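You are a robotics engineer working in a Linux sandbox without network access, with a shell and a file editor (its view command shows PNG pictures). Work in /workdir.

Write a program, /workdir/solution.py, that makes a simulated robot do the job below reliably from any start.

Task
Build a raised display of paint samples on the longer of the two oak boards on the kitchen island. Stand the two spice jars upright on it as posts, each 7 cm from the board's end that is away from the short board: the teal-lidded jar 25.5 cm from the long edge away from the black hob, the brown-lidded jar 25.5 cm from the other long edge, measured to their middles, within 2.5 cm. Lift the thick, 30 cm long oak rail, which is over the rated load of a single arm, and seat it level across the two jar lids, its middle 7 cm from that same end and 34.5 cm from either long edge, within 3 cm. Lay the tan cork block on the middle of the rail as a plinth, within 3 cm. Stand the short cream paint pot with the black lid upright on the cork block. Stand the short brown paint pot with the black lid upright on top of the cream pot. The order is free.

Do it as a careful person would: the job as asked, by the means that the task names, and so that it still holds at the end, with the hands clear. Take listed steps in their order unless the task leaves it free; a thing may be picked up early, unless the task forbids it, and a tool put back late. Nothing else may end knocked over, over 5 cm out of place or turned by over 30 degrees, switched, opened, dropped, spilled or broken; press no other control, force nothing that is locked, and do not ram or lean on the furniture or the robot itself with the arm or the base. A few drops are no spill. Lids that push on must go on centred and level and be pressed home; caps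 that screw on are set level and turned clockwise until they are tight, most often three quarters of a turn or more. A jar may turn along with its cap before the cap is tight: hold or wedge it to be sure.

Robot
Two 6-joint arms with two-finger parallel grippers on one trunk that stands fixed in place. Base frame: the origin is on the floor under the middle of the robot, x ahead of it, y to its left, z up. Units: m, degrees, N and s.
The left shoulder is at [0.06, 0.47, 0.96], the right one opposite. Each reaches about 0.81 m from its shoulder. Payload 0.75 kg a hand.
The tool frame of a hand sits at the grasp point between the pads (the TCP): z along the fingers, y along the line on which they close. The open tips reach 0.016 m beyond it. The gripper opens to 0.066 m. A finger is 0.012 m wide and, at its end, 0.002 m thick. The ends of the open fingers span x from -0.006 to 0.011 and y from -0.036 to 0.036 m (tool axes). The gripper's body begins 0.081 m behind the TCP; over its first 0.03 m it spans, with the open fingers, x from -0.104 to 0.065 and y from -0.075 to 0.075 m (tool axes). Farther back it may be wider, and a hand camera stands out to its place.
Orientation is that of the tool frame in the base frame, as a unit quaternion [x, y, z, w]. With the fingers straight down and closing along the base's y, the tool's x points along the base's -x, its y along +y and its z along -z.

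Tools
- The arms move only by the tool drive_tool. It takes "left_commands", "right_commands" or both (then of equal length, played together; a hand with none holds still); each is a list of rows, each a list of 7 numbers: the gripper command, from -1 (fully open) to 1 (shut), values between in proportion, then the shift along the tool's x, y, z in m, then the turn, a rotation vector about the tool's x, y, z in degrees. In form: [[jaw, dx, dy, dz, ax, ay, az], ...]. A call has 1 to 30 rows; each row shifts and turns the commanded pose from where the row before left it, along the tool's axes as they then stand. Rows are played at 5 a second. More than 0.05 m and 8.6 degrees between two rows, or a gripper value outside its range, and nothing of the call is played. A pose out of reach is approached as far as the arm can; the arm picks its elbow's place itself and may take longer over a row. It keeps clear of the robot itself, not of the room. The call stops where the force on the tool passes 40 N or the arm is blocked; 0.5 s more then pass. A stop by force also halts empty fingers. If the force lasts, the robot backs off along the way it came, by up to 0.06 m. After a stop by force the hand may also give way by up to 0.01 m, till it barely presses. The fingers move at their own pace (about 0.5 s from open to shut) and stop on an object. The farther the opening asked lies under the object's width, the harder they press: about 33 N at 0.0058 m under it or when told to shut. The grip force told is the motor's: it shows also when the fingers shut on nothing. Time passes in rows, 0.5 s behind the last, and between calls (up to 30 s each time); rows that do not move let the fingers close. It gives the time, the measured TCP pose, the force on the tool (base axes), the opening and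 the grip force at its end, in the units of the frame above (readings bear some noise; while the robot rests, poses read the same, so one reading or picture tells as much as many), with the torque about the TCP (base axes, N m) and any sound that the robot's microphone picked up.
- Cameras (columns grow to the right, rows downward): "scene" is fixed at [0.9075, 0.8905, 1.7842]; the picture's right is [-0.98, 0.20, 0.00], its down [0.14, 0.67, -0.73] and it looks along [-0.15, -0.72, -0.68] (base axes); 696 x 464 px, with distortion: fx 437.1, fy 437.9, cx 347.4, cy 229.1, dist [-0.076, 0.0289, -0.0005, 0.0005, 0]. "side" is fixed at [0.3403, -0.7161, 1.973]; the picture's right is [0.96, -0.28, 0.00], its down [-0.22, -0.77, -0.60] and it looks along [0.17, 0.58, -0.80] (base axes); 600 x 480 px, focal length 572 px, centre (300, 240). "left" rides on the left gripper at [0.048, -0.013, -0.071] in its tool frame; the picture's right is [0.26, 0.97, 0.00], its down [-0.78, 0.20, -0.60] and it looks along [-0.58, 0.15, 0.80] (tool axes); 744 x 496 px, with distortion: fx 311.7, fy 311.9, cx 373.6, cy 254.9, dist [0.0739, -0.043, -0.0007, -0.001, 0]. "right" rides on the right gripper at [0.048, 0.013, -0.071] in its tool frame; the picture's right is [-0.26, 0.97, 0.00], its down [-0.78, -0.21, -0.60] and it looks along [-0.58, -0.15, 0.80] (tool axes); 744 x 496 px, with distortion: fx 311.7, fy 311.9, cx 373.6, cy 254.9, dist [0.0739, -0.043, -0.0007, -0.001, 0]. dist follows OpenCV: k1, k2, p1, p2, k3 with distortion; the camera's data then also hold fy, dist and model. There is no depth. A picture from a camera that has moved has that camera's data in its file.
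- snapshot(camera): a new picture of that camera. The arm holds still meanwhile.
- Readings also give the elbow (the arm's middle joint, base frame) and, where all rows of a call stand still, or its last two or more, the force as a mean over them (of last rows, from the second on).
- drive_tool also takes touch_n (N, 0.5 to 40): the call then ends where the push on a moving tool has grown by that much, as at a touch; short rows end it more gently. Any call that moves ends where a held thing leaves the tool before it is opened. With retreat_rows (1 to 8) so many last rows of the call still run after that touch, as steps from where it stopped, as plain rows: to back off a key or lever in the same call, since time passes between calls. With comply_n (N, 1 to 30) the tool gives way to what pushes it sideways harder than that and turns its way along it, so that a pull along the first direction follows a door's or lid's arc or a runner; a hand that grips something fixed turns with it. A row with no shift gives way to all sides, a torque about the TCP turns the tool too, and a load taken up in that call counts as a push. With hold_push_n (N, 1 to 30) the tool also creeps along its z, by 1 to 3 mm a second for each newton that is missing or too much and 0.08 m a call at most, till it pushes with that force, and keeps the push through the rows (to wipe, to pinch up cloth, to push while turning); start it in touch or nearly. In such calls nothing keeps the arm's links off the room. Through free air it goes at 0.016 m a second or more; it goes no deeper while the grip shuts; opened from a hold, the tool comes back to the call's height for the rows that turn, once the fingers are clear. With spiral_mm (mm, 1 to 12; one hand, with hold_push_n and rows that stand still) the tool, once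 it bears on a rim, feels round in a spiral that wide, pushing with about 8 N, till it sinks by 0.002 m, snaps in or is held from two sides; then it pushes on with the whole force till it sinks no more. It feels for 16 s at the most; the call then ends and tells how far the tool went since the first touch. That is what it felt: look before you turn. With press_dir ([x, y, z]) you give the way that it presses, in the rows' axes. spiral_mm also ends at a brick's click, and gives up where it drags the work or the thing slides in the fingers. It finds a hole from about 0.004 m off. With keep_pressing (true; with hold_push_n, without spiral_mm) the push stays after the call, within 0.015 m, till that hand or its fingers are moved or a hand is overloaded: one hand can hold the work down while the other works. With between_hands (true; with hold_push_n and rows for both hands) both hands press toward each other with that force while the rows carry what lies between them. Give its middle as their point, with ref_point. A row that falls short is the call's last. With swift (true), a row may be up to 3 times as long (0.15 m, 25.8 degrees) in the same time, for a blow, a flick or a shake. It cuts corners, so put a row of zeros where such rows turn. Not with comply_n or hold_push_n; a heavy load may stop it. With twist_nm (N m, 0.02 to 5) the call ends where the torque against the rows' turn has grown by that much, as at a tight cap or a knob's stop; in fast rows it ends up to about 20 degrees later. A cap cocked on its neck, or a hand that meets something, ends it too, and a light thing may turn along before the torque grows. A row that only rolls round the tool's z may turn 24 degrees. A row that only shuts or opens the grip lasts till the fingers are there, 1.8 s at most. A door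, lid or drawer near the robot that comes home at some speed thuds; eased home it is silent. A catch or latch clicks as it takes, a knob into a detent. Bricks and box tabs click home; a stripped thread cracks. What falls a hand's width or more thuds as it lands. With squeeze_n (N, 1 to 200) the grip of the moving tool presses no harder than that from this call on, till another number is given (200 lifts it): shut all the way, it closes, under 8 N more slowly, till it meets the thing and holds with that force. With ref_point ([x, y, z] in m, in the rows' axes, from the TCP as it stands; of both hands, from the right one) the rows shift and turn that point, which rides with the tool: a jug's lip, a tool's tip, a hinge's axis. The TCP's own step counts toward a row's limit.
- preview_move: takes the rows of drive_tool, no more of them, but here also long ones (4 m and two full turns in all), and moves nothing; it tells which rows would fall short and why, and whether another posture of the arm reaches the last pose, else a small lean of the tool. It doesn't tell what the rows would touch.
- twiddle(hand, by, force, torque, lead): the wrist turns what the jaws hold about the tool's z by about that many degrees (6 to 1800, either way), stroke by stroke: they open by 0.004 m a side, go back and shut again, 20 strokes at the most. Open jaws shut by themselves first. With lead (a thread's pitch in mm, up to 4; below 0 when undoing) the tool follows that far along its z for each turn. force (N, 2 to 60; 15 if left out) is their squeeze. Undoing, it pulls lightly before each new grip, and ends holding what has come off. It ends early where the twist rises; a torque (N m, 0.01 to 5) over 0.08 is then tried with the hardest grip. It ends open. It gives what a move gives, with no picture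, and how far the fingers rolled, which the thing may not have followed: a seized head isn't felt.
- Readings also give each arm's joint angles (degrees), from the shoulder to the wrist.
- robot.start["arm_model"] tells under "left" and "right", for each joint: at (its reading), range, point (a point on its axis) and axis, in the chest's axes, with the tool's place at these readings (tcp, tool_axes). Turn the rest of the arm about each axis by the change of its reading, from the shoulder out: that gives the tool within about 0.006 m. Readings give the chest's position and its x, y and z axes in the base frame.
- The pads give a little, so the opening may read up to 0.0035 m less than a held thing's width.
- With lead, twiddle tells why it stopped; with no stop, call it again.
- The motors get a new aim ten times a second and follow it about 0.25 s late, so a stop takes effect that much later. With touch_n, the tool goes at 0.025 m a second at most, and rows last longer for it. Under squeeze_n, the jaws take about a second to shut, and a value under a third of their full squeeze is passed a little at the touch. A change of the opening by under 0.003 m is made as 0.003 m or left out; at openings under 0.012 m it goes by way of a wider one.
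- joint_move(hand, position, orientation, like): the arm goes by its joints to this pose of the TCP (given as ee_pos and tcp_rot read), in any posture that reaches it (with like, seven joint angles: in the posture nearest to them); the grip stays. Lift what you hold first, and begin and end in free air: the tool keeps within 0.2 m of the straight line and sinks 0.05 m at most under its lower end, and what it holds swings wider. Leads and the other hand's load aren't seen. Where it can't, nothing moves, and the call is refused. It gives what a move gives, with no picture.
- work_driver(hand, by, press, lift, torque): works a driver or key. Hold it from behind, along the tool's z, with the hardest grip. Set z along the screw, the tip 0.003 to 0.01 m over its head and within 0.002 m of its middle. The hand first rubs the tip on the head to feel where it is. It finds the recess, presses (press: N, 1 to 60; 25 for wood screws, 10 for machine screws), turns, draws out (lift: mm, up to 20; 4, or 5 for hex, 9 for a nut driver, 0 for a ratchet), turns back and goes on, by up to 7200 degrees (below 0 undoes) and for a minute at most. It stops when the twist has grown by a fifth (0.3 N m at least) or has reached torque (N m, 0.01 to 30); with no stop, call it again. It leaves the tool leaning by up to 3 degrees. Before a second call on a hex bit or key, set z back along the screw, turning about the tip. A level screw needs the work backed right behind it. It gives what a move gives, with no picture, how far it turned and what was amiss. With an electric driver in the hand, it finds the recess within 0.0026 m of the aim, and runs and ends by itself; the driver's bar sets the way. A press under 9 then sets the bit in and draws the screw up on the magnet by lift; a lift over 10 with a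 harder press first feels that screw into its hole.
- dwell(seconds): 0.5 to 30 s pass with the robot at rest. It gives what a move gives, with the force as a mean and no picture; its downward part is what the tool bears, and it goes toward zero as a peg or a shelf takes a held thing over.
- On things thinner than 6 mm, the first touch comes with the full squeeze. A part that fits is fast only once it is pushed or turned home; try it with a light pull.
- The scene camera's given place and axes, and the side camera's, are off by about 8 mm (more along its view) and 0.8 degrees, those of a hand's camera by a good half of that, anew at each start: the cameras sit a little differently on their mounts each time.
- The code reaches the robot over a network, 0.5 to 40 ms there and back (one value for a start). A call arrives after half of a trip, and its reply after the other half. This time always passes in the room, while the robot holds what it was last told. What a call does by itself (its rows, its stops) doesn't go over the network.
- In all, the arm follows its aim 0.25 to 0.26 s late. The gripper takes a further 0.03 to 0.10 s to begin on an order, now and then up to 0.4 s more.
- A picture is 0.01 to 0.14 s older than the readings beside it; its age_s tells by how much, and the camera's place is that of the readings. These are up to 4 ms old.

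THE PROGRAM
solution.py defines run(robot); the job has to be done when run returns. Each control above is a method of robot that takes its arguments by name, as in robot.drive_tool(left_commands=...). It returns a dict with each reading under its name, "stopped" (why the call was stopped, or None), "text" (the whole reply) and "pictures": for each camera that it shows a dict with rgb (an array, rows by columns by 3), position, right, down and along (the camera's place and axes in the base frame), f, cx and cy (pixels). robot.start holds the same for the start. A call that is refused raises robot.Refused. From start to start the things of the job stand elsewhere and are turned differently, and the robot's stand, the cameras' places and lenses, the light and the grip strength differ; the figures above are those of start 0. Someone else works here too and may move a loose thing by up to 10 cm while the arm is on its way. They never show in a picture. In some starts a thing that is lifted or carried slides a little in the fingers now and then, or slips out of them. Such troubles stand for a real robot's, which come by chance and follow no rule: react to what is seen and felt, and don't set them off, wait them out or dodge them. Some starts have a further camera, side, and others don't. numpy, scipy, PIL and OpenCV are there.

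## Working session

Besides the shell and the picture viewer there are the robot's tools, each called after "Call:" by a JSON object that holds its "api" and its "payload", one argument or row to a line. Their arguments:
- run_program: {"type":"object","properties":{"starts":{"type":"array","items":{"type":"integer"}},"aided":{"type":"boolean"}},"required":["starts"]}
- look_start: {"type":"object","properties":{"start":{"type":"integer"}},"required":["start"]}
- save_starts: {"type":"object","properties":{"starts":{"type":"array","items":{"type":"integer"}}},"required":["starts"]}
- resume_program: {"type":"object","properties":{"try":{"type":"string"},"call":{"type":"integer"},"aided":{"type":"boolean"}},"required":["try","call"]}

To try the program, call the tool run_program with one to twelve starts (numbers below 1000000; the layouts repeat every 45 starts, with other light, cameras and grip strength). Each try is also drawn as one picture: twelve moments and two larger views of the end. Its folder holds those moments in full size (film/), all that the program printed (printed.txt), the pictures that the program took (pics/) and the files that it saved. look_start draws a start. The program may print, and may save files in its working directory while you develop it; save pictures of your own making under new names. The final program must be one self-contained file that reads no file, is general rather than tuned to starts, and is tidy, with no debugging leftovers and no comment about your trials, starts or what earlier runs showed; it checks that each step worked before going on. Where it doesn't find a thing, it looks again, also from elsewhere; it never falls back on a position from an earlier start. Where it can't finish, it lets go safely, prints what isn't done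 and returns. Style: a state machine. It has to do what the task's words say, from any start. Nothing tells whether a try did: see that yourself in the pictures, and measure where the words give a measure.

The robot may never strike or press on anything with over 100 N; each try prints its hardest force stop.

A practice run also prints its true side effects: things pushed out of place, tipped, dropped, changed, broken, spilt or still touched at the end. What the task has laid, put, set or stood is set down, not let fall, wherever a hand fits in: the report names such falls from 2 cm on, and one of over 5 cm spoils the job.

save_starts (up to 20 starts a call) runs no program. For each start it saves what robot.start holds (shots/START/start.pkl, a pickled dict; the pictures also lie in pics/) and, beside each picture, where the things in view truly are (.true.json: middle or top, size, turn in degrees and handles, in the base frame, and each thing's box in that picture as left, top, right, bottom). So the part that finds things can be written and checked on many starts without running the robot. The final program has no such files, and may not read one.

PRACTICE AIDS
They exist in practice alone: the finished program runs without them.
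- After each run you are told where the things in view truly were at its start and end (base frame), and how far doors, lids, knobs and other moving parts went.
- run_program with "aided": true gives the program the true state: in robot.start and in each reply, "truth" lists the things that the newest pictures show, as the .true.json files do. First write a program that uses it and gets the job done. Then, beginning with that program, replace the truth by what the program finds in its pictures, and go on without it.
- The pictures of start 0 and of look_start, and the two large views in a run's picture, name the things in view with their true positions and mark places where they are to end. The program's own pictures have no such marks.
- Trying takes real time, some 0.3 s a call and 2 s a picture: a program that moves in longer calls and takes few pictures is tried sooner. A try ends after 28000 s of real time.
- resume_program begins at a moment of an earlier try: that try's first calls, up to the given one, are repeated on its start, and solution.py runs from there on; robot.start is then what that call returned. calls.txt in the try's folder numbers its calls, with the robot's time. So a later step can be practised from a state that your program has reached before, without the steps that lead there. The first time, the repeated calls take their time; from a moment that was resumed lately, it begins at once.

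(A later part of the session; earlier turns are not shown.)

```bash
cd /workdir; cat src/3_things.py
```

```text
# ------------------------------------------------------------------------------------------ board

BOARD_WIDTH = 0.69


def level_grid(xs, ys, z=0.0):
    return np.stack(np.broadcast_arrays(xs[:, None], ys[None], z), axis=-1)


def find_board(views):
    """The board's frame, from the corner between its near end and its edge at the hob."""
    step = 0.002
    xs, ys = np.arange(0.15, 0.9, step), np.arange(-0.65, 0.65, step)
    grid, layers = level_grid(xs, ys), []
    for view in views:
        pixels, _ = view.project(grid)
        seen = view.is_free(pixels) & (unit(view.pose[:3, 3] - grid)[..., 2] > 0.45)
        layers.append(np.ma.array(pick(view.rgb[..., 1], pixels, cv2.INTER_LINEAR), mask=~seen))
    photo = np.ma.median(np.ma.stack(layers), axis=0).astype(np.float32).filled(np.nan)
    best, middle = (0.0, None), np.array([xs.mean(), ys.mean(), 0.0])
    for yaw in np.arange(-6, 6.01, 0.15) * DEG:
        turned = place(shift(*middle) @ turn("z", yaw), grid - middle)
        cells = np.float32((turned - grid[0, 0])[..., 1::-1] / step)
        image = cv2.remap(photo, cells, None, cv2.INTER_LINEAR, borderValue=np.nan)
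        end, edge = (ndimage.uniform_filter1d(np.nan_to_num(np.gradient(image, axis=axis)), length,
                                              1 - axis, mode="constant", origin=-(length // 2))
                     for axis, length in ((0, 251), (1, 151)))
        corners = np.maximum(end, 0) * np.maximum(edge, 0)
        if corners.max() > best[0]:
            corner = turned[np.unravel_index(corners.argmax(), corners.shape)]
            best = corners.max(), shift(*corner) @ turn("z", yaw) @ shift(y=BOARD_WIDTH / 2)
    if best[0] < 150:
        raise Trouble("the board's corner was not found")
    return best[1]


def measure_wood(view, things, fallback):
    """The colour of the bare board in this view, mostly from near the camera and out of glare."""
    spots = level_grid(np.arange(0.01, 0.45, 0.015), np.arange(-0.33, 0.335, 0.015)).reshape(-1, 3)
    spots = spots[in_sight(view, spots, things)]
    if len(spots) < 30:
        return fallback
    colours = pick(view.rgb, view.project(spots)[0], cv2.INTER_LINEAR)
    flaws = norm(spots - view.pose[:3, 3], axis=1) + 0.1 * (colours > 250).sum(axis=1)
    return np.maximum(np.percentile(colours[np.argsort(flaws)[:150]], 60, axis=0), 40.0)


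# ----------------------------------------------------------------------------------------- things

# Ranges of brightness, redness and yellowness, as logarithms against the board's colour.
COLOURS = {
    "any": [((-9, 9), (-9, 9), (-9, 9))],
    "teal": [((-1.8, 0.3), (-2.5, -0.28), (-0.45, 0.05))],
    "black": [((-2.5, -1.1), (-0.2, 0.3), (-0.3, 0.6)), ((-1.2, -0.3), (-0.2, 0.02), (-0.3, 0.0))],
    "brown": [((-2.0, -0.18), (0.05, 0.45), (-0.1, 1.0))],
    "umber": [((-1.35, -0.45), (0.13, 0.42), (0.22, 1.0)), ((-1.8, -1.3), (0.2, 0.45), (0.3, 1.0))],
    "cream": [((-0.7, 0.4), (-0.16, 0.08), (-0.2, 0.1)), ((-0.3, 0.1), (0.0, 0.16), (-0.15, 0.1))],
    "white": [((-0.7, 0.3), (-0.2, -0.05), (-0.25, -0.05))],
    "tan": [((-0.7, 0.15), (0.0, 0.2), (0.12, 0.4)), ((-1.3, -0.3), (0.08, 0.34), (0.25, 0.85))],
    "card": [((-0.9, -0.15), (0.02, 0.2), (0.05, 0.45))],
    "oak": [((-0.45, 0.35), (-0.13, 0.1), (-0.12, 0.22)),
            ((-1.0, -0.3), (0.0, 0.23), (0.05, 0.42))],
}
COLOUR_AXES = np.array([[1 / 3, 1, 0], [1 / 3, -1, 1], [1 / 3, 0, -1]], np.float32)
COLOUR_BLUR = np.array([0.15, 0.04, 0.05], np.float32)


def likeness(colours, name):
    """How well colours answer to a name, from 0 to 1."""
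    tones = np.log(colours + 0.1) @ COLOUR_AXES
    misses = [(tones - np.clip(tones, *np.float32(box).T)) / COLOUR_BLUR for box in COLOURS[name]]
    return np.exp(-np.min([(miss ** 2).sum(axis=-1) for miss in misses], axis=0))


class Part:
    """A box or a cylinder of one colour, with samples along its edges and on its faces.

    Its edges are rounded by bevel; rims tells whether its lower (-1) and upper (1) rim show.
    """

    def __init__(self, colour, bottom, top, diameter=0.0, size=(0.0, 0.0), bevel=0.0, rims=(-1, 1)):
        self.colour, self.bottom, self.top, self.bevel = colour, bottom, top, bevel
        self.radius, self.half = diameter / 2, np.array(size) / 2
        if diameter:
            angles = np.arange(32) * np.pi / 16
            corners = self.radius * np.c_[np.cos(angles), np.sin(angles), 0 * angles]
        else:
            corners = np.array([[1, 1, 0], [-1, 1, 0], [-1, -1, 0], [1, -1, 0]]) * [*self.half, 0]
        sides = np.roll(corners, -1, axis=0) - corners
        outward = unit(np.cross(sides, UP))
        self.planes = np.r_[np.c_[outward, -(outward * corners).sum(axis=1)],
                            [[0, 0, 1, -top], [0, 0, -1, bottom]]]
        spacing = np.clip(norm(sides, axis=1).sum() / 80, 0.004, 0.008)
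        edges, faces = [], []
        for corner, side, out, before in zip(corners, sides, outward, np.roll(outward, 1, axis=0)):
            foot, head = corner + bottom * UP, corner + top * UP
            lines = [(head if rim > 0 else foot, side, rim * UP) for rim in rims]
            for start, way, other in lines + [(foot, head - foot, before)]:
                count = max(1, round(norm(way) / spacing))
                edges += [(start + way * (k + 0.5) / count, unit(way), out, other)
                          for k in range(count)]
            for share in [0.5] if diameter else np.linspace(0.1, 0.9, 8):
                spot = corner + share * side
                faces += [(spot + (bottom + top) / 2 * UP, out), (0.6 * spot + top * UP, UP)]
                if bottom < 0.005:
                    faces.append((0.6 * spot + bottom * UP, -UP))
        self.edges, self.faces = np.array(edges), np.array(faces)

    def distances(self, points):
        beyond = np.abs(points[..., :2]) - self.half
        around = (norm(np.maximum(beyond, 0), axis=-1) + np.minimum(beyond.max(axis=-1), 0)
                  - self.radius)
        above = np.maximum(points[..., 2] - self.top, self.bottom - points[..., 2])
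        return np.where(np.minimum(around, above) > 0, np.hypot(around, above),
                        np.maximum(around, above))

    def hides(self, eye, points):
        near, far = (ends @ self.planes[:, :3].T + self.planes[:, 3] + 0.0008
                     for ends in (eye, points))
        crossing = near / np.where(near == far, 1e-9, near - far)
        return (np.where(near >= far, crossing, 0).max(axis=1)
                < np.where(near < far, crossing, 1).min(axis=1))


class Thing:
    """A thing on the board, framed at the middle of its foot. Its first part tells it best."""

    def __init__(self, name, *parts, weight=0.0, least_match=0.45):
        self.name, self.parts, self.weight, self.least_match = name, parts, weight, least_match
        self.rim = np.concatenate([part.edges[:, 0] for part in parts])
        self.length, self.width, self.height = self.rim.max(axis=0) * [2, 2, 1]
        self.extent = norm(self.rim - self.height / 2 * UP, axis=1).max()
        self.is_round = parts[0].radius > 0
        self.pose = None

    @property
    def foot(self):
        return self.pose[:3, 3]

    @property
    def middle(self):
        return place(self.pose, self.height / 2 * UP)

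    @property
    def head(self):
        return place(self.pose, self.height * UP)

    @property
    def is_upright(self):
        return self.pose[2, 2] > np.cos(6 * DEG)

    def tipped(self, spot, yaw, tilt):
        """The thing's pose when it rests on a spot with its top tipped towards yaw."""
        pose = turn("z", yaw) @ turn("y", tilt) @ shift(z=-self.height / 2)
        return shift(*spot) @ shift(z=-place(pose, self.rim)[:, 2].min()) @ pose

    def distances(self, points):
        local = place(inv(self.pose), points)
        return np.min([part.distances(local) for part in self.parts], axis=0)

    def hides(self, eye, points):
        hidden = norm(np.cross(unit(points - eye), self.middle - eye), axis=1) < self.extent
        if hidden.any():
            eye, points = (place(inv(self.pose), ends) for ends in (eye, points[hidden]))
            hidden[hidden] = np.any([part.hides(eye, points) for part in self.parts], axis=0)
        return hidden


def make_jar(name, colour):
    return Thing(name, Part(colour, 0.085, 0.103, 0.0378),
                 Part("any", 0.0015, 0.072, 0.043, rims=[-1]), weight=1.0)


def make_pot(name, colour):
    return Thing(name, Part("black", 0.036, 0.048, 0.0405), Part(colour, 0.0008, 0.036, 0.04),
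                 weight=0.6)


def in_sight(view, points, things):
    """Which points lie open to a view, and near enough to be made out."""
    seen = view.is_free(view.project(points)[0]) & (norm(points - view.pose[:3, 3], axis=1) < 0.46)
    for thing in things:
        if thing.pose is not None and seen.any():
            seen[seen] = ~thing.hides(view.pose[:3, 3], points[seen])
    return seen


def outline(thing, part, view, things):
    """The points on a part's edges that show in a view, their outward normals and their weights."""
    points = place(thing.pose, part.edges[:, 0])
    runs, one, other = (part.edges[:, k] @ thing.pose[:3, :3].T for k in (1, 2, 3))
    sight = unit(view.pose[:3, 3] - points)
    facing = np.array([(one * sight).sum(axis=1), (other * sight).sum(axis=1)])
    crease = (facing.min(axis=0) > 0.15) & ((one * other).sum(axis=1) < 0.5)
    shown = (crease & (part.bevel == 0)) | (facing[0] * facing[1] < 0)
    shown[shown] = in_sight(view, points[shown], things)
    runs, corner, outward = runs[shown], (one + other)[shown], unit(np.cross(runs, sight))[shown]
    outward *= np.where((outward * corner).sum(axis=1) < 0, -1, 1)[:, None]
    points = points[shown] + part.bevel * (outward - corner)
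    pixels = view.project(points)[0]
    normals = unit(view.project(points + 1e-4 * runs)[0] - pixels)[:, ::-1] * [1, -1]
    sense = ((view.project(points + 1e-4 * outward)[0] - pixels) * normals).sum(axis=1)
    broadside = 1 - (runs * sight[shown]).sum(axis=1) ** 2
    return points, normals * np.where(sense < 0, -1, 1)[:, None], broadside


def face_colours(thing, part, view, things):
    points, normals = place(thing.pose, part.faces[:, 0]), part.faces[:, 1] @ thing.pose[:3, :3].T
    facing = (normals * unit(view.pose[:3, 3] - points)).sum(axis=1)
    points = points[facing > np.where(normals[:, 2] > 0.7, 0.6, 0.3)]    # tops gleam from aslant
    return view.colours(view.project(points[in_sight(view, points, things)])[0])


def edge_strengths(view, pixels, normals, reach, colour):
    """How much of an edge with this colour inside there is at each pixel along the normals."""
    lines = pixels[:, None] + normals[:, None] * np.arange(-reach, reach + 1)[:, None]
    across = normals[:, None, ::-1] * [1.5, -1.5]
    colours = sum(view.colours(lines + k * across) for k in (-1, 0, 1)) / 3
    slopes = ndimage.gaussian_filter1d(colours, 1.0, axis=1, order=1)
    slopes = norm(slopes @ (COLOUR_AXES * [1, 2, 2]), axis=-1)
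    peaks = (slopes / (ndimage.maximum_filter1d(slopes, 5, axis=1) + 1e-6)) ** 3
    inside = np.roll(ndimage.maximum_filter1d(likeness(colours, colour), 3, axis=1), 3, axis=1)
    strengths = peaks * slopes ** 2 / (slopes ** 2 + 0.015 ** 2) * (0.25 + 0.75 * inside)
    return np.where(view.is_free(lines), strengths, 0.15)


def fit(thing, views, things, motions):
    """Moves a thing, by any mix of the given motions, till its outline lies on the views' edges."""
    rng = np.random.default_rng(1)
    span = (norm(motions[:, :3], axis=1) + 0.4 * max(thing.length, thing.height)
            * norm(motions[:, 3:], axis=1)).max()
    scale, coarseness = 1.0, 2 / min(3000 ** (1 / len(motions)), 16)
    while scale * span > 0.0008:
        trials = rng.uniform(-scale, scale, (min(3000, 20 ** len(motions)), len(motions)))
        trials[0] = 0
        middle, scores = thing.middle, -1e-3 * norm(trials, axis=1)
        for view, part in itertools.product(views, thing.parts):
            points, normals, weights = outline(thing, part, view, things)
            if not len(points):
                continue
            pixels, depths = view.project(points)
            moved = points + 1e-3 * (motions[:, None, :3]
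                                     + np.cross(motions[:, None, 3:], points - middle))
            offsets = trials @ ((view.project(moved)[0] - pixels) * normals).sum(axis=-1) * 1e3
            reach = int(min(np.abs(offsets).max(), 80)) + 6
            strengths = edge_strengths(view, pixels, normals, reach, part.colour)
            width = int(coarseness * scale * span * view.focal[0] / depths.mean()) | 1
            strengths = ndimage.uniform_filter1d(ndimage.maximum_filter1d(strengths, width), width)
            rows = np.broadcast_to(np.arange(len(points), dtype=np.float32), offsets.shape)
            found = cv2.remap(np.float32(strengths), np.float32(offsets + reach), rows.copy(),
                              cv2.INTER_LINEAR)
            scores += found @ weights / max(depths.mean(), 0.15)
        best = trials[scores.argmax()] @ motions
        thing.pose = shift(*middle) @ twist(best) @ shift(*-middle) @ thing.pose
        scale *= min(0.6, 2.5 * coarseness)


def judge(thing, views, things):
    """How many of a thing's edge points lie open to the views, and how well it matches (0 to 1)."""
    count, strength, weight, colours = 0, 0.0, 1e-9, []
    for part in thing.parts:
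        matches = [0.85] * 6
        for view in views:
            points, normals, weights = outline(thing, part, view, things)
            if len(points):
                pixels, depths = view.project(points)
                reach = int(7.5 + 0.001 * view.focal[0] / depths.mean())
                found = edge_strengths(view, pixels, normals, reach, part.colour)
                strength += found[:, 6:-6].max(axis=1) @ weights
                count, weight = count + len(points), weight + weights.sum()
                matches.extend(likeness(face_colours(thing, part, view, things), part.colour))
        colours.append(np.mean(matches))
    return count, strength / weight * min(colours)


def looks_the_same(thing, view, earlier):
    """Whether a held thing shows the same pattern as in an earlier view from that hand."""
    pixels, depths = view.project(place(thing.pose, thing.rim))
    mask = cv2.fillConvexPoly(0 * view.free, cv2.convexHull(np.int32(pixels[depths > 0.004])), 1)
    mask = cv2.erode(mask & view.free, np.ones((15, 15), np.uint8)) > 0
    greys = [np.log(each.rgb.mean(axis=2, dtype=np.float32) + 20) for each in (view, earlier)]
    patterns = [cv2.GaussianBlur(grey, None, 2) - cv2.GaussianBlur(grey, None, 6) for grey in greys]
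    return mask.sum() > 500 and np.corrcoef(np.tanh(np.array(patterns)[:, mask] / 0.03))[0, 1] > 0.6


def on_level(thing, distance, angle):
    """The motions of a thing that rests on something level."""
    turns = not (thing.is_round and abs(thing.pose[2, 2]) > 0.9)
    return np.diag([distance, distance, 0, 0, 0, angle])[[0, 1, 5] if turns else [0, 1]]


SEEN = 25    # the edge points that it takes to tell whether a thing is there


class Scene:
    """Where the things are. A thing whose place is not known has no pose."""

    def __init__(self):
        self.drum = Thing("cable drum", Part("white", 0.008, 0.105, 0.16),
                          Part("card", 0.0, 0.008, 0.196), Part("any", 0.105, 0.11, 0.196),
                          least_match=0.25)
        self.rail = Thing("rail", Part("oak", 0.0, 0.04, size=(0.3, 0.09), bevel=0.003), weight=9.0)
        self.teal_jar = make_jar("teal-lidded jar", "teal")
        self.brown_jar = make_jar("brown-lidded jar", "brown")
        self.cork = Thing("cork block",
                          Part("tan", 0.012, 0.028, size=(0.098, 0.056), bevel=0.004, rims=[1]),
                          Part("any", 0.0, 0.012, size=(0.1, 0.058)), weight=0.4)
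        self.cream_pot = make_pot("cream pot", "cream")
        self.brown_pot = make_pot("brown pot", "umber")
        self.things = [self.drum, self.rail, self.teal_jar, self.brown_jar, self.cork,
                       self.cream_pot, self.brown_pot]
        self.last_seen = {}

    def known(self, but=None):
        return [thing for thing in self.things if thing.pose is not None and thing is not but]

    def missing(self):
        return [thing for thing in self.things if thing.pose is None]

    def obstacles(self, but=None):
        """The known things, and the missing ones where they were last seen."""
        lost = [last for thing, last in self.last_seen.items() if thing.pose is None]
        return self.known(but) + lost

    def lose(self, thing):
        if thing.pose is not None:
            self.last_seen[thing], thing.pose = copy.copy(thing), None

    @contextmanager
    def imagined(self):
        """Whatever is done to the things' poses in this context is undone after it."""
        poses = [thing.pose for thing in self.things]
        yield
        for thing, pose in zip(self.things, poses):
            thing.pose = pose

    def ground(self, spots, but=None):
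        """The height of the highest level top under each of these spots."""
        heights = np.zeros(spots.shape[:-1])
        for thing in self.known(but):
            top = thing.head[2]
            over = thing.distances(spots * [1, 1, 0] + top * UP) < 0.002
            heights = np.where(over & (top < spots[..., 2] + 0.01) & (top > heights), top, heights)
        return heights

    def clearance(self, thing):
        """How far a thing is above what is under it."""
        rim = place(thing.pose, thing.rim)
        return (rim[:, 2] - self.ground(rim, thing)).min()

    def colour_spots(self, thing, height, views):
        """The spots over which a thing's first part is likeliest to be, at this height."""
        step, spots = 0.005, []
        board = level_grid(np.arange(0, 0.55, step), np.arange(-0.35, 0.351, step))
        for ground in (0 * board[..., 0], self.ground(board + UP)):
            grid = board + (ground[..., None] + height) * UP
            points, votes, voters = grid.reshape(-1, 3), 0.0, 0.5
            for view in views:
                seen = in_sight(view, points, self.things)
                colours = view.colours(view.project(points)[0])
                votes = votes + seen * likeness(colours, thing.parts[0].colour)
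                voters = voters + seen
            shares = (votes / voters).reshape(ground.shape)
            blobs = (ndimage.gaussian_filter(shares, 0.25 * thing.width / step)
                     - 0.6 * ndimage.gaussian_filter(shares, 0.8 * thing.width / step))
            peaks = (blobs == ndimage.maximum_filter(blobs, 5)) & (blobs > 0.05)
            spots += [(blob, *spot) for blob, spot in zip(blobs[peaks], grid[peaks] - height * UP)]
        return list(dict.fromkeys(tuple(spot) for _, *spot in sorted(spots, reverse=True)))[:4]

    def guesses(self, thing, views, toppled):
        """Poses near which a thing may be."""
        if thing in self.last_seen and self.last_seen[thing].is_upright and not toppled:
            yield self.last_seen[thing].pose
        if thing is self.drum:
            for x, y in itertools.product((0.18, 0.3), (0.0, -0.12, 0.12)):
                yield shift(x, y)
        elif thing is self.rail:
            for x, y in itertools.product((0.0, -0.05, 0.05, -0.1, -0.15), (0.0, -0.06, 0.06)):
                if self.drum.pose is not None:
                    yield shift(*self.drum.head) @ shift(x, y) @ turn("z", 90 * DEG)
        elif not toppled:
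            for spot in self.colour_spots(thing, thing.height - 0.003, views):
                for yaw in [0] if thing.is_round else range(0, 180, 30):
                    yield thing.tipped(spot, yaw * DEG, 0.0)
        elif thing.is_round:
            lid = (thing.parts[0].top + thing.parts[0].bottom - thing.height) / 2
            for spot in self.colour_spots(thing, thing.width / 2, views):
                yield thing.tipped(spot, 0.0, np.pi)
                for yaw in range(0, 360, 30):
                    yield thing.tipped(spot, yaw * DEG, np.pi / 2) @ shift(z=-lid)

    def best_match(self, thing, views, guesses, least):
        """The pose near any of the guesses that matches best, or None if none passes least."""
        best = least, None
        for thing.pose in guesses:
            fit(thing, views, self.things, on_level(thing, max(0.015, 0.4 * thing.width), 18 * DEG))
            points, match = judge(thing, views, self.things)
            rim = place(thing.pose, thing.rim)
            apart = all(other.distances(rim).min() > -0.004 for other in self.known(thing))
            if apart and points > 2 * SEEN and match > best[0]:
                best = match, thing.pose
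                if match > min(0.85, 2 * thing.least_match):
                    break
        return best[1]

    def search(self, thing, views, toppled=False, strictness=1.0):
        """Looks for a thing all over the board; gives whether it was found."""
        guesses = list(self.guesses(thing, views, toppled))
        thing.pose = self.best_match(thing, views, guesses, strictness * thing.least_match)
        return thing.pose is not None

    def refit(self, thing, views, distance):
        """Fits a thing on its level, with slack for the cameras' heights; gives the match."""
        before, best = thing.pose, (-1.0, thing.pose)
        slack = [[0, 0, 0.003, 0, 0, 0]]
        if thing is self.rail:
            slack.append([0, 0, 0, *(DEG * before[:3, 1])])
        motions = np.r_[on_level(thing, distance, distance / thing.length), slack]
        for share in (0.4, 1.0, 0.5, 0.25):
            thing.pose = best[1]
            fit(thing, views, self.things, share * motions)
            best = max(best, (judge(thing, views, self.things)[1], thing.pose), key=first)
        match, pose = best
        yaw = bearing(pose @ inv(before)[:, 0])
        thing.pose = shift(*(pose - before)[:2, 3]) @ spun(before, yaw)
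        return match

    def confirm(self, thing, views):
        """Measures a thing anew. It is lost if it does not match its place, or another one better.

        Gives whether the views show enough of its place to tell.
        """
        if judge(thing, views, self.things)[0] < SEEN:
            return False
        before, sight = thing.pose, bearing(thing.middle - views[0].pose[:3, 3])
        match = self.refit(thing, views, 0.012)
        around = [shift(reach * np.cos(way), reach * np.sin(way)) @ before
                  for reach in (0.03, 0.055, 0.08) for way in sight + np.arange(8) * np.pi / 4]
        with self.imagined():
            rival = self.best_match(thing, views, around, match + 0.14) if match < 0.75 else None
        if match < thing.least_match or rival is not None:
            thing.pose = before
            self.lose(thing)
        return True

    def slid_poses(self, thing, views):
        """(match, pose) pairs for the ways in which a held thing may have slid or swung."""
        held, (x, y, z, pads) = thing.pose, views[0].arm.tool(views[0].q)[:3].T
        if thing is self.rail:
            yield self.refit(thing, views, 0.015), thing.pose
            return
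        motions = np.block([[0.012 * x, 0 * y], [0.003 * y, 0 * y], [0.012 * z, 0 * y],
                            [0 * y, 20 * DEG * y]])
        for drop in np.arange(0, place(held, thing.rim)[:, 2].max() - pads[2] + 0.008, 0.012):
            for swings in (0, 1) if thing.is_round else (0,):
                thing.pose = shift(z=-drop) @ held
                fit(thing, views, self.things, motions[:3 + swings])
                points, match = judge(thing, views, self.things)
                if points > SEEN and self.clearance(thing) > -0.005:
                    yield match - 0.06 * swings, thing.pose

    def refit_held(self, thing, views, earlier):
        """Measures a held thing anew if its look has changed; gives whether it moved by much."""
        if all(looks_the_same(thing, *pair) for pair in zip(views, earlier)):
            return False
        held = thing.pose
        nearby = max(self.refit(thing, views, 0.003) + 0.1, thing.least_match), thing.pose
        thing.pose = held
        thing.pose = max([nearby, *self.slid_poses(thing, views)], key=first)[1]
        change = step_between(held, thing.pose)
        return norm(change[:3]) > 0.005 or norm(change[3:]) > 6 * DEG

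    def notice_gone(self, views, but):
        """Loses the small things of which these views show no trace in their places."""
        for thing in self.known(but):
            if thing not in (self.drum, self.rail):
                points, match = judge(thing, views, self.things)
                if points > 2 * SEEN and match < 0.1:
                    self.lose(thing)
```

```bash
cd /workdir; cat src/4_plan.py
```

```text
# ---------------------------------------------------------------------------------------- display

FROM_END, FROM_EDGE = 0.07, 0.255


class Display:
    """What is to be built: the things in their order, each with its place and its tolerance."""

    def __init__(self, scene):
        self.scene = scene
        self.tolerances = {scene.teal_jar: 0.013, scene.brown_jar: 0.013, scene.rail: 0.014,
                           scene.cork: 0.018, scene.cream_pot: 0.014, scene.brown_pot: 0.011}
        self.supports = {scene.cork: scene.rail, scene.cream_pot: scene.cork,
                         scene.brown_pot: scene.cream_pot}

    def goal(self, thing):
        """A thing's place. The posts give way by a little, so that the rail clears the drum."""
        scene = self.scene
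        if thing in self.supports:
            return shift(*self.supports[thing].head)
        clear = scene.drum.foot[0] - (scene.drum.width + scene.rail.width) / 2 - 0.016
        if thing is scene.rail:
            left, right = scene.teal_jar.head, scene.brown_jar.head
            (x, y, z), yaw = (left + right) / 2, bearing(thing.pose[:, 0])
            return (shift(np.clip(clear + 0.004, x - 0.007, x), y, z)
                    @ turn("z", yaw + wrapped(bearing(left - right) - yaw, np.pi)))
        side = 1 if thing is scene.teal_jar else -1
        return shift(np.clip(clear, FROM_END - 0.008, FROM_END),
                     side * (BOARD_WIDTH / 2 - FROM_EDGE))

    def holds(self, thing):
        miss = thing.foot - self.goal(thing)[:3, 3]
        return thing.is_upright and norm(miss[:2]) < self.tolerances[thing] and abs(miss[2]) < 0.005

    def unfinished(self):
        """The things that are not in their places, and those that are to rest on them."""
        scene, things = self.scene, []
        for thing in self.tolerances:
            unfounded = things and thing not in (scene.teal_jar, scene.brown_jar)
            if unfounded or thing.pose is None or scene.drum.pose is None or not self.holds(thing):
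                things.append(thing)
        return things


# --------------------------------------------------------------------------------------- planning

STANDOFF = 0.075    # how far the hand stands back from a grip to look
LIFT = 0.02         # how far a thing rises before it travels
ROOM = 0.025        # what a travelling hand keeps clear of things; of the board it keeps half
PAD = shift(x=-0.003)


def box_points(*spans, spacing=0.016):
    """Points on the surface of a box."""
    axes = [np.linspace(low, high, int((high - low) / spacing) + 2) for low, high in spans]
    points = np.stack(np.meshgrid(*axes), axis=-1).reshape(-1, 3)
    return points[(points[..., None] == np.array(spans)).any(axis=(1, 2))]


def finger_points(gap):
    depths = np.linspace(-FINGER[0, 0], -FINGER[-1, 0], 11)
    sections = np.array([np.interp(depths, -FINGER[:, 0], column) for column in FINGER.T]).T
    return np.array([[x, side * (gap / 2 + y), z] for z, low, high, thick in sections
                     for x in np.linspace(low, high, 4) for y in (0, thick) for side in (-1, 1)])


HAND_POINTS = np.concatenate([
    finger_points(OPENING),
    box_points((-0.035, 0.035), (-0.075, 0.075), (-0.16, -0.081), spacing=0.02),    # gripper
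    box_points((0.03, 0.065), (-0.032, 0.032), (-0.11, -0.072)),                    # camera
    box_points((-0.112, -0.03), (-0.025, 0.025), (-0.14, -0.083)),                  # housing
    box_points((-0.04, 0.04), (-0.04, 0.04), (-0.23, -0.16), spacing=0.03)])        # wrist
FOREARM_POINTS = box_points((0.0, FOREARM), (-0.03, 0.03), (-0.03, 0.03), spacing=0.035)
BOARD = Part("oak", -0.02, 0.0, size=(1.0, BOARD_WIDTH))
ISLAND_TOP = -0.012


@dataclass
class Move:
    """A thing, the pose that it is to get, and each tool's pose in the thing's frame."""
    thing: Thing
    goal: np.ndarray
    grips: dict
    views: list = None
    setbacks: int = 0

    def tools(self, pose, standoff=0.0):
        return {arm: pose @ grip @ shift(z=-standoff) for arm, grip in self.grips.items()}


def cheapest(options, extra_cost, bound=np.inf):
    """The least of (cost, option) pairs after an extra cost; (inf, None) if none is under bound."""
    best = np.inf, None
    for cost, option in sorted(options, key=first):
        if cost >= min(best[0], bound):
            break
        cost += extra_cost(option)
        if cost < min(best[0], bound):
            best = cost, option
    return best


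class Planner:
    """Finds grips, paths and viewpoints that keep the hands clear of everything in the scene."""

    def __init__(self, arms, display):
        self.arms, self.display, self.scene = arms, display, display.scene
        self.attempts = dict.fromkeys(self.scene.things, 0)

    def detour(self, thing):
        """How far aside the hand had best come at a thing, after attempts that came to nothing."""
        return (0, 0, 35, -35, 60, -60)[self.attempts[thing] % 6] * DEG

    @staticmethod
    def strain(arm, q):
        """What a posture costs: nothing if it is easy, and infinity if the arm cannot take it."""
        margin, wrist = arm.margin(q), arm.frames(q)[2][:3, 3]
        if margin < 5 * DEG or wrist[0] < 0.05 or norm(wrist[:2]) < 0.12:
            return np.inf
        return max(0, (60 - q[2] / DEG) / 18) ** 2 + max(0, (20 - margin / DEG) / 15) ** 2

    @staticmethod
    def arm_points(arm, q):
        _, elbow, _, tool = arm.frames(q + arm.offsets)
        return np.r_[place(arm.base @ tool, HAND_POINTS), place(arm.base @ elbow, FOREARM_POINTS)]

    def gaps(self, points, but=None):
        """How near points come to the island, and to each thing; it is cut off at 4 cm."""
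        low = points[points[:, 2] < 0.04]
        gaps = [np.minimum(BOARD.distances(low - [0.5, 0, 0]), low[:, 2] - ISLAND_TOP)
                .min(initial=0.04)]
        for thing in self.scene.obstacles(but):
            near = points[norm(points - thing.middle, axis=1) < thing.extent + 0.04]
            gaps.append(thing.distances(near).min(initial=0.04) if len(near) else 0.04)
        return np.array(gaps)

    def crowding(self, points, thing, pose, least):
        """What it costs to have points so near to everything around a thing at this pose."""
        level = place(pose, thing.rim)[:, 2].min() + 0.004
        beneath = np.array([True] + [other.head[2] < level and thing is not self.scene.rail
                                     for other in self.scene.obstacles(thing)])
        gaps = self.gaps(points, thing)
        if (gaps < least + 0.003 * ~beneath).any():
            return np.inf
        return ((np.maximum(np.where(beneath, 0.014, 0.028) - gaps, 0) / 0.012) ** 2).sum()

    def grip_cost(self, arm, thing, pose, grip, least_gap=0.003):
        """What it costs to come to a thing at this pose, and to lift it, with this grip."""
        tool = pose @ grip
        postures = [arm.solve(stop) for stop in (shift(z=LIFT) @ tool, tool @ shift(z=-STANDOFF),
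                                                 tool @ shift(z=-STANDOFF / 2), tool)]
        strain = max(self.strain(arm, q) for q in postures)
        if strain == np.inf or np.ptp(postures, axis=0).max() > 60 * DEG:
            return np.inf
        points = np.concatenate([self.arm_points(arm, q) for q in postures])
        return strain + self.crowding(points, thing, pose, least_gap)

    def fits(self, thing, pose, room, headroom=LIFT):
        """Whether there is room around and above a thing at this pose."""
        points = [place(shift(z=z) @ pose, thing.rim) for z in np.linspace(0.012, headroom, 3)]
        return self.gaps(np.concatenate(points), thing).min() > room

    def headings(self, arm, thing, pose, free):
        """(cost, yaw) pairs for the sides from which an arm may hold a thing at this pose."""
        if abs(pose[2, 2]) < 0.7:
            return [(0.0, bearing(-pose[2]))]
        ahead = bearing(-place(inv(pose), arm.base[:3, 3]))
        yaws = ahead + np.arange(-90, 91, 15) * DEG if free or thing.is_round else (0.0, np.pi)
        return [(0.4 * wrapped(yaw - ahead - self.detour(thing)) ** 2, yaw) for yaw in yaws]

    def plan_one_handed(self, thing, goal):
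        """The easiest grip with which one hand both takes a thing and stands it at the goal."""
        heights = ([0.021] if not thing.is_round else [0.055] if thing.height > 0.08
                   else [0.028, 0.035])
        rolls = [0.0] if thing.is_upright else [0.0, np.pi]
        pitches = (50, 40, 60, 35, 30, 70, 25, 80, 20, 15, 8)
        if goal[2, 2] < 0.7:
            heights, pitches = [thing.height / 2], (-15, 0, -30, 15, -45, 30, -60)
        best = np.inf, None
        for pitch, height, roll, arm in itertools.product(pitches, heights, rolls, self.arms):
            def grip(yaw):
                return shift(z=height) @ attitude(yaw, pitch * DEG, roll) @ PAD

            cost = (1.1 * ((pitch - pitches[0]) * DEG - self.detour(thing)) ** 2 + 0.2 * roll
                    + 30 * (height - heights[0]) + 2 * max(0, -arm.side * thing.foot[1]))
            sides = self.headings(arm, thing, goal, free=True)
            if not thing.is_round:
                sides = [(price + 1.5 * np.cos(yaw) ** 2, yaw) for price, yaw in
                         sides + [(0.0, -arm.side * np.pi / 2)]]
            placing, end = cheapest(sides, lambda yaw: self.grip_cost(arm, thing, goal, grip(yaw)),
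                                     best[0] - cost)
            if end is None:
                continue
            taking, start = cheapest(self.headings(arm, thing, thing.pose, free=False),
                                     lambda yaw: self.grip_cost(arm, thing, thing.pose, grip(yaw)),
                                     best[0] - cost - placing)
            if start is not None:
                best = (cost + placing + taking,
                        Move(thing, goal @ turn("z", end - start), {arm: grip(start)}))
        return best

    def plan_two_handed(self, thing, goal):
        """Each hand pinches its end of the rail from above and below."""
        total, grips = 0.0, {}
        along = turn("z", -np.sign(thing.pose[1, 0]) * 90 * DEG)
        for arm in self.arms:
            options = [((tilt / 10) ** 2 + ((80 - yaw) / 40) ** 2 + (0.014 - depth) * 150,
                        along @ shift(0, arm.side * (thing.length / 2 - depth), thing.height / 2)
                        @ turn("x", arm.side * tilt * DEG)
                        @ attitude(-arm.side * yaw * DEG, 0, roll * DEG) @ PAD)
                       for tilt, yaw, roll, depth in itertools.product(
                           (0, 5, 10, 15, 20), range(45, 106, 10), (-90 * arm.side, 90 * arm.side),
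                           (0.014, 0.009))]
            cost, grips[arm] = cheapest(options, lambda grip: sum(
                self.grip_cost(arm, thing, pose, grip)
                for pose in (thing.pose, shift(z=0.015) @ blend(thing.pose, goal, 0.5), goal)) / 2)
            total += cost
        return total, Move(thing, goal, grips) if total < np.inf else None

    def plan(self, thing, goal, headroom=LIFT):
        """The cost of bringing a thing to the goal, and the move that does it, if there is one."""
        if not (self.fits(thing, thing.pose, -0.002, headroom) and self.fits(thing, goal, 0.008)):
            return np.inf, None
        if thing is self.scene.rail:
            return self.plan_two_handed(thing, goal)
        return self.plan_one_handed(thing, goal)

    def rehearse(self):
        """Plans the rest of the job; gives the moves as far as they go, and what is left over."""
        moves = []
        with self.scene.imagined():
            while left := self.display.unfinished():
                move = self.plan(left[0], self.display.goal(left[0]), headroom=0.08)[1]
                if move is None:
                    break
                move.thing.pose = move.goal
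                moves.append(move)
        return moves, left

    def parking_spots(self, thing):
        """Poses for a thing in roomy places off the display; a toppled one may lie there, too."""
        spots = level_grid(np.arange(0.06, 0.33, 0.02), np.arange(-0.29, 0.3, 0.02)).reshape(-1, 3)
        spots = spots[np.abs(spots[:, 1]) > 0.2]
        others = self.scene.known(thing)
        room = np.min([other.distances(spots + 0.02 * UP) for other in others], axis=0)
        costs = norm(spots - thing.foot, axis=1) - 4 * np.minimum(room, 0.09)
        chosen = [thing.foot + (0 if thing.is_upright else UP)]
        for spot in spots[np.argsort(costs)]:
            if norm(np.array(chosen) - spot, axis=1).min() > 0.06:
                chosen.append(spot)
        ways = [(0, 0)] + (not thing.is_upright) * [(180, 90), (130, 90), (-130, 90), (0, 90)]
        return [thing.tipped(spot, yaw * DEG, tilt * DEG)
                for yaw, tilt in ways for spot in chosen[1:5]]

    def plan_aside(self, left):
        """The cost and the move that set a thing aside so that fewer things are left over."""
        loose = [thing for thing in self.display.unfinished() if thing is not self.scene.rail]
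        for thing in sorted(loose, key=lambda thing: thing is not left[0]):
            for spot in self.parking_spots(thing):
                cost, aside = self.plan(thing, spot)
                if aside:
                    with self.scene.imagined():
                        thing.pose = aside.goal
                        if len(self.rehearse()[1]) < len(left):
                            return cost, aside
        return np.inf, None

    def next_move(self):
        """The job's next move, one that sets a thing aside while that is easiest, or None."""
        moves, left = self.rehearse()
        cost, aside = self.plan_aside(left) if left else (np.inf, None)
        if aside and moves:
            with self.scene.imagined():
                moves[0].thing.pose = moves[0].goal
                return aside if cost < self.plan_aside(left)[0] else moves[0]
        return moves[0] if moves else aside

    def replan_held(self, move, spots):
        """The goal at the first of these spots that a thing can get, as it now lies in the hand."""
        if len(move.grips) == 2:
            return spots[0]
        (arm, grip), = move.grips.items()
        for spot in spots + self.parking_spots(move.thing):
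            turns = [(abs(yaw) / 45, spun(spot, yaw * DEG)) for yaw in range(-180, 180, 15)]
            goal = cheapest(turns, lambda pose: self.grip_cost(arm, move.thing, pose, grip, 0.0))[1]
            if goal is not None and self.fits(move.thing, goal, 0.002):
                return goal
        raise Trouble(f"no way was found to set the {move.thing.name} down")

    def route(self, arm, goal, move=None):
        """The postures by which an arm gets to these joint angles, holding the move's thing."""
        def gaps(q):
            points = self.arm_points(arm, q)
            if move:
                points = np.r_[points, place(arm.tool(q) @ inv(move.grips[arm]), move.thing.rim)]
            return self.gaps(points, move and move.thing)

        def apart(a, b):
            return norm((arm.tool(a) - arm.tool(b))[:3, 3]) + 0.05 * np.abs(a - b).max()

        def is_clear(q):
            least = np.min([gap - 0.003 + 0.15 * apart(q, end) for end, gap in ends], axis=0)
            return (gaps(q) > np.minimum(least, [ROOM / 2] + [ROOM] * (len(least) - 1))).all()

        def leg_is_clear(a, b):
            postures = np.linspace(a, b, int(apart(a, b) / 0.015) + 2)
            return all(map(is_clear, rng.permutation(postures)))

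        def waypoint():
            tool = arm.tool(arm.q + rng.choice([0, 0.5, 1]) * (goal - arm.q))
            back = tool[:3, 2] * [-0.1, -0.1, 0]
            aside = back + rng.uniform([-0.08, -0.08, -0.05], [0.05, 0.08, 0.28])
            return arm.solve(shift(*aside * rng.uniform(0.2, 1)) @ tool)

        rng = np.random.default_rng(2)
        ends = [(q, gaps(q)) for q in (arm.q, goal)]
        if leg_is_clear(arm.q, goal):
            return [goal]
        stops = [arm.q, goal] + [q for q in (waypoint() for _ in range(200))
                                 if self.strain(arm, q) < 3 and is_clear(q)]
        queue, reached = [(0.0, 0.0, [0, 0])], set()
        while queue:
            _, length, chain = heapq.heappop(queue)
            if chain[-1] in reached or not leg_is_clear(stops[chain[-2]], stops[chain[-1]]):
                continue
            if chain[-1] == 1:
                return [stops[k] for k in chain[2:]]
            reached.add(chain[-1])
            for k in set(range(len(stops))) - reached:
                longer = length + apart(stops[chain[-1]], stops[k]) + 0.04
                heapq.heappush(queue, (longer + 1.5 * apart(stops[k], goal), longer, chain + [k]))
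        raise Trouble(f"the {arm.name} arm finds no clear path")

    def viewpoints(self, arm, target):
        """Postures from which an arm's camera has a spot in open view, from different sides."""
        ahead = bearing(target - arm.base[:3, 3])
        for yaw, pitch, roll in ((0, 65, 0), (35, 55, -80), (-35, 55, 80), (0, 85, 0), (0, 45, 0),
                                 (0, 55, 140), (60, 40, -90), (-60, 40, 90), (0, 30, 0)):
            tool = (shift(*target) @ attitude(ahead + yaw * DEG, pitch * DEG, roll * DEG)
                    @ shift(0.05, 0, -0.17))
            q = arm.solve(tool)
            gap = self.gaps(self.arm_points(arm, q)).min()
            if self.strain(arm, q) < 3 and gap > 0.035 and tool[2, 3] > 0.13:
                yield q
```

```bash
cd /workdir; cat src/5_job.py
```

```text
# -------------------------------------------------------------------------------------------- job

# Where the hands look from to calibrate, in the robot's frame: x, the middle between the hands and
# each hand's distance from it, z, and in degrees the inward yaw, the pitch and the roll.
SURVEY = [(0.27, 0.05, 0.30, 1.17, 10, 82, 0), (0.30, 0.05, 0.18, 1.18, 35, 76, -25),
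          (0.40, 0.05, 0.24, 1.13, 35, 85, -75), (0.36, 0.05, 0.19, 1.13, 45, 78, 50),
          (0.36, 0.05, 0.28, 1.15, 30, 70, 130), (0.49, 0.05, 0.27, 1.15, 30, 64, 100),
          (0.46, 0.05, 0.38, 1.13, 10, 85, 80), (0.34, 0.05, 0.42, 1.12, 10, 80, 45),
          (0.27, 0.05, 0.27, 1.08, 30, 58, 0), (0.30, 0.05, 0.20, 1.12, 45, 35, 0),
          (0.36, 0.05, 0.24, 1.14, 75, 35, -80), (0.47, 0.05, 0.24, 1.16, 75, 25, -90),
          (0.41, 0.21, 0.21, 1.12, 55, 50, -150), (0.41, -0.15, 0.21, 1.12, 55, 50, -150)]
HOME = np.array([12, -32, 100, 0, 85, 0]) * DEG
MOST_TROUBLES, MOST_STEPS = 20, 250


class Job:
    """The state machine. Each state is a method that gives the next state, or None at the end."""

    def __init__(self, robot):
        self.body = Body(robot)
        self.scene = Scene()
        self.display = Display(self.scene)
        self.planner = Planner(self.body.arms, self.display)
        self.wood = {arm: np.array([235.0, 200.0, 160.0]) for arm in self.body.arms}
        self.move = self.taken_from = None
        self.calibrated = self.at_thing = self.holding = self.in_doubt = False
        self.troubles = 0

    def run(self):
        state = self.calibrate
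        for _ in range(MOST_STEPS):
            try:
                state = state()
            except Trouble as trouble:
                print(f"Trouble in {state.__name__}: {trouble}")
                self.troubles += trouble.gravity
                state = self.recover
            if state is None or self.troubles >= MOST_TROUBLES:
                break
        if state is not None:
            self.give_up()

    # ---- states

    def calibrate(self):
        """Looks around with both hands; calibrates the arms, and finds the board and the things."""
        arms, views = self.body.arms, []
        for arm in arms:
            arm.forget_calibration()
        for x, middle, y, z, yaw, pitch, roll in SURVEY:
            self.body.swing({arm: arm.solve(
                shift(x, middle + arm.side * y, z + 0.01 * (self.troubles % 3))
                @ attitude(-arm.side * yaw * DEG, pitch * DEG, arm.side * roll * DEG))
                for arm in arms}, FAST)
            views += self.take_pictures(arms)
        Calibration(arms, views).run()
        board = find_board(views)
        for arm in arms:
            arm.base = inv(board) @ arm.base
        for view in views:
            view.locate()
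            self.balance(view)
        for thing in self.scene.things:
            self.scene.search(thing, views)
        self.calibrated = True
        self.body.swing({arm: HOME for arm in arms}, FAST)
        return self.choose

    def choose(self):
        """Decides from where the things are what to move next."""
        if self.scene.missing():
            return self.find
        if self.in_doubt or not self.display.unfinished():
            return self.inspect
        self.move = self.planner.next_move()
        if self.move is None:
            thing = self.display.unfinished()[0]
            self.scene.lose(thing)
            raise Trouble(f"no way was found to move the {thing.name}", gravity=4)
        self.planner.attempts[self.move.thing] += 1
        return self.approach

    def find(self):
        """Looks for a missing thing: around its last place first, then all over the board."""
        thing, views = self.scene.missing()[0], []
        z = 0.12 if thing in (self.scene.drum, self.scene.rail) else 0.05
        targets = [np.array([x, y, z]) for y in (0.22, -0.22, 0.0) for x in (0.08, 0.3)]
        if thing in self.scene.last_seen:
            last = self.scene.last_seen[thing].foot + 0.05 * UP
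            targets = [last] + sorted(targets, key=lambda target: norm(target - last))
        for target in targets:
            views += self.look_around(target)
            if views and any(self.scene.search(thing, views, toppled, strictness=1.4)
                             for toppled in (False, True)):
                return self.choose
        if views and self.scene.search(thing, views):
            return self.choose
        raise Trouble(f"the {thing.name} is nowhere to be seen", gravity=7)

    def approach(self):
        """Brings the open hand before the thing, and sees that the thing is still there."""
        move, thing = self.move, self.move.thing
        for arm in self.body.arms:
            if arm not in move.grips:
                self.travel(arm, HOME)
        for arm, pose in move.tools(thing.pose, STANDOFF).items():
            self.travel(arm, arm.solve(pose))
        return self.grasp if self.still_there() and not self.scene.missing() else self.choose

    def grasp(self):
        """Goes in by steps, with a look after each, and shuts the fingers on the thing."""
        move, thing = self.move, self.move.thing
        self.at_thing = True
        for standoff in (0.04, 0.0):
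            self.reach(move.tools(thing.pose, standoff))
            if not self.still_there():
                return self.withdraw
        self.body.settle(move.tools(thing.pose), 0.002, 4)
        self.body.grip(move.grips, SHUT)
        if not self.grips_hold():
            raise Trouble(f"the fingers did not close on the {thing.name}")
        move.views = self.look(move.grips)
        self.scene.refit(thing, move.views, 0.002)
        move.grips = {arm: inv(thing.pose) @ arm.tool() for arm in move.grips}
        self.holding, self.taken_from = True, thing.pose
        return self.lift

    def lift(self):
        """Takes the thing's weight, and raises it till it is clear of what is under it."""
        move, pose = self.move, self.move.thing.pose
        rise = LIFT - self.scene.clearance(move.thing)
        if rise < LIFT / 2:
            return self.carry
        load = move.thing.weight / len(move.grips)
        self.body.glide(move.tools(shift(z=0.003) @ pose), SLOW, load)
        self.body.glide(move.tools(shift(z=rise) @ pose), SLOW)
        self.has_slid()
        return self.lift

    def carry(self):
        """Brings the thing over its place."""
        move = self.move
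        tools = move.tools(shift(z=LIFT) @ move.goal)
        if len(tools) == 1:
            (arm, pose), = tools.items()
            self.travel(arm, arm.solve(pose), move)
        else:
            self.body.glide(tools, 2 * SLOW)
        return self.lift if self.has_slid() else self.set_down

    def set_down(self):
        """Lines the thing up just over its place, and lowers it onto that."""
        self.reach(self.move.tools(shift(z=0.01) @ self.move.goal))
        if self.has_slid():
            return self.lift
        self.lower(self.move.goal)
        self.planner.attempts[self.move.thing] = 0
        return self.withdraw

    def withdraw(self):
        """Opens the fingers, draws them back, and sees that the thing stands where it was left."""
        self.let_go()
        thing = self.move.thing
        if thing.pose is not None and not self.still_there():
            self.scene.lose(thing)
        return self.choose

    def inspect(self):
        """Measures what has been built once more, from both sides."""
        left, views = self.display.unfinished(), []
        for lid in [jar.head for jar in (self.scene.brown_jar, self.scene.teal_jar)]:
            views += self.look_around(lid + 0.04 * UP)
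        for thing in self.display.tolerances:
            if thing.pose is not None and thing not in left:
                self.scene.confirm(thing, views)
        self.in_doubt = False
        if self.display.unfinished() != left:
            raise Trouble("the display is not as it was left")
        return self.choose if left else self.finish

    def finish(self):
        """Takes the hands away."""
        for arm in self.body.arms:
            self.travel(arm, HOME)
        print("The display is built.")

    def recover(self):
        """Goes on after a trouble. What is still held is tried twice more, then put back."""
        if not self.calibrated:
            self.troubles += MOST_TROUBLES // 5
            return self.calibrate
        self.body.rest()
        move = self.move
        if self.holding:
            self.in_doubt = True
            self.follow_hands()
            if self.grips_hold():
                move.setbacks += 1
                if move.setbacks > 2 or self.scene.missing():
                    move.goal = self.planner.replan_held(move, [self.taken_from])
                return self.lift
            move.thing.pose = shift(z=-self.scene.clearance(move.thing)) @ move.thing.pose
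            self.scene.lose(move.thing)
            self.holding = False
        return self.withdraw if self.at_thing else self.choose

    def give_up(self):
        """Sets down what is held, takes the hands away, and tells what is not done."""
        try:
            if self.holding:
                self.follow_hands()
                thing = self.move.thing
                self.lower(shift(z=-self.scene.clearance(thing)) @ thing.pose)
        except Trouble as trouble:
            print(f"Trouble in setting down: {trouble}")
        try:
            if self.at_thing:
                self.let_go()
            for arm in self.body.arms:
                self.travel(arm, HOME)
        except Trouble as trouble:
            print(f"The hands could not be cleared: {trouble}")
        left = [f"placing the {thing.name}" for thing in self.display.unfinished()]
        print("Not done:", ", ".join(left) or "the last check")

    # ---- moving

    def travel(self, arm, goal, move=None):
        if np.abs(goal - arm.q).max() > 2 * DEG:
            for q in self.planner.route(arm, goal, move):
                self.body.swing({arm: q}, STEADY if move else FAST)

    def reach(self, targets, tolerance=0.0015):
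        """Goes slowly and exactly to poses close by."""
        self.body.glide(targets, SLOW)
        if self.body.settle(targets, tolerance, 0) > 0.012:
            raise Trouble("something is in the hand's way")
        self.body.settle(targets, tolerance)

    def lower(self, goal):
        """Lowers the held thing to this pose, and on till something holds the hands up."""
        move = self.move
        tools = move.tools(goal)
        self.body.glide(tools, SLOW / 2)
        under_fingers = min(tool[2, 3] for tool in tools.values()) - goal[2, 3] - 0.015
        for depth in np.arange(0.004, max(under_fingers, 0.017), 0.004):
            tools = move.tools(shift(z=-depth) @ goal)
            self.body.glide(tools, SLOW / 2, 0.0)
            if all((arm.tool() - pose)[2, 3] > 0.0035 for arm, pose in tools.items()):
                self.body.relax(tools)
                self.holding, move.thing.pose = False, goal
                return
        raise Trouble(f"nothing was felt under the {move.thing.name}")

    def let_go(self):
        arms = self.move.grips
        self.body.grip(arms, OPEN)
        self.at_thing = False
        self.body.glide({arm: arm.tool() @ shift(z=-STANDOFF) for arm in arms}, SLOW, 0.0)

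    # ---- sensing

    def take_pictures(self, arms):
        self.body.rest()
        return [View(arm, self.body.call("snapshot", camera=arm.name)["pictures"][arm.name])
                for arm in arms]

    def balance(self, view):
        view.wood = self.wood[view.arm] = measure_wood(view, self.scene.things, self.wood[view.arm])

    def look(self, arms):
        views = self.take_pictures(arms)
        if self.holding:
            self.follow_hands()
        for view in views:
            self.balance(view)
        self.scene.notice_gone(views, but=self.move and self.move.thing)
        return views

    def look_around(self, target):
        """Up to three views of a spot, by the arm on its side."""
        arm, other = self.body.arms[::1 if target[1] > -0.03 else -1]
        self.travel(other, HOME)
        views = []
        for q in itertools.islice(self.planner.viewpoints(arm, target), 3):
            self.travel(arm, q)
            views += self.look([arm])
        return views

    def still_there(self):
        """Measures the move's thing anew; gives whether it is about where it was."""
        thing, before = self.move.thing, self.move.thing.middle
        self.scene.confirm(thing, self.look(self.move.grips))
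        return thing.pose is not None and norm(thing.middle - before) < 0.008

    def grips_hold(self):
        thing = self.move.thing
        size = thing.height if thing is self.scene.rail else thing.width
        return all(-0.01 < arm.gap - size < 0.012 and arm.gap < OPENING - 0.003
                   for arm in self.move.grips)

    def follow_hands(self):
        """Takes the held thing's pose from the hands."""
        poses = [arm.tool() @ inv(grip) for arm, grip in self.move.grips.items()]
        self.move.thing.pose = blend(poses[0], poses[-1], 0.5)

    def has_slid(self):
        """Checks the hold. If the thing has slid in the fingers, the move is fitted to that."""
        move, thing, missing = self.move, self.move.thing, self.scene.missing()
        earlier, move.views = move.views, self.look(move.grips)
        if not self.grips_hold():
            raise Trouble(f"the {thing.name} has slipped out")
        slid = self.scene.refit_held(thing, move.views, earlier)
        move.grips = {arm: inv(thing.pose) @ arm.tool() for arm in move.grips}
        if slid:
            move.goal = self.planner.replan_held(move, [move.goal])
        if self.scene.missing() != missing:
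            raise Trouble("something has left its place")
        return slid


def run(robot):
    Job(robot).run()
```

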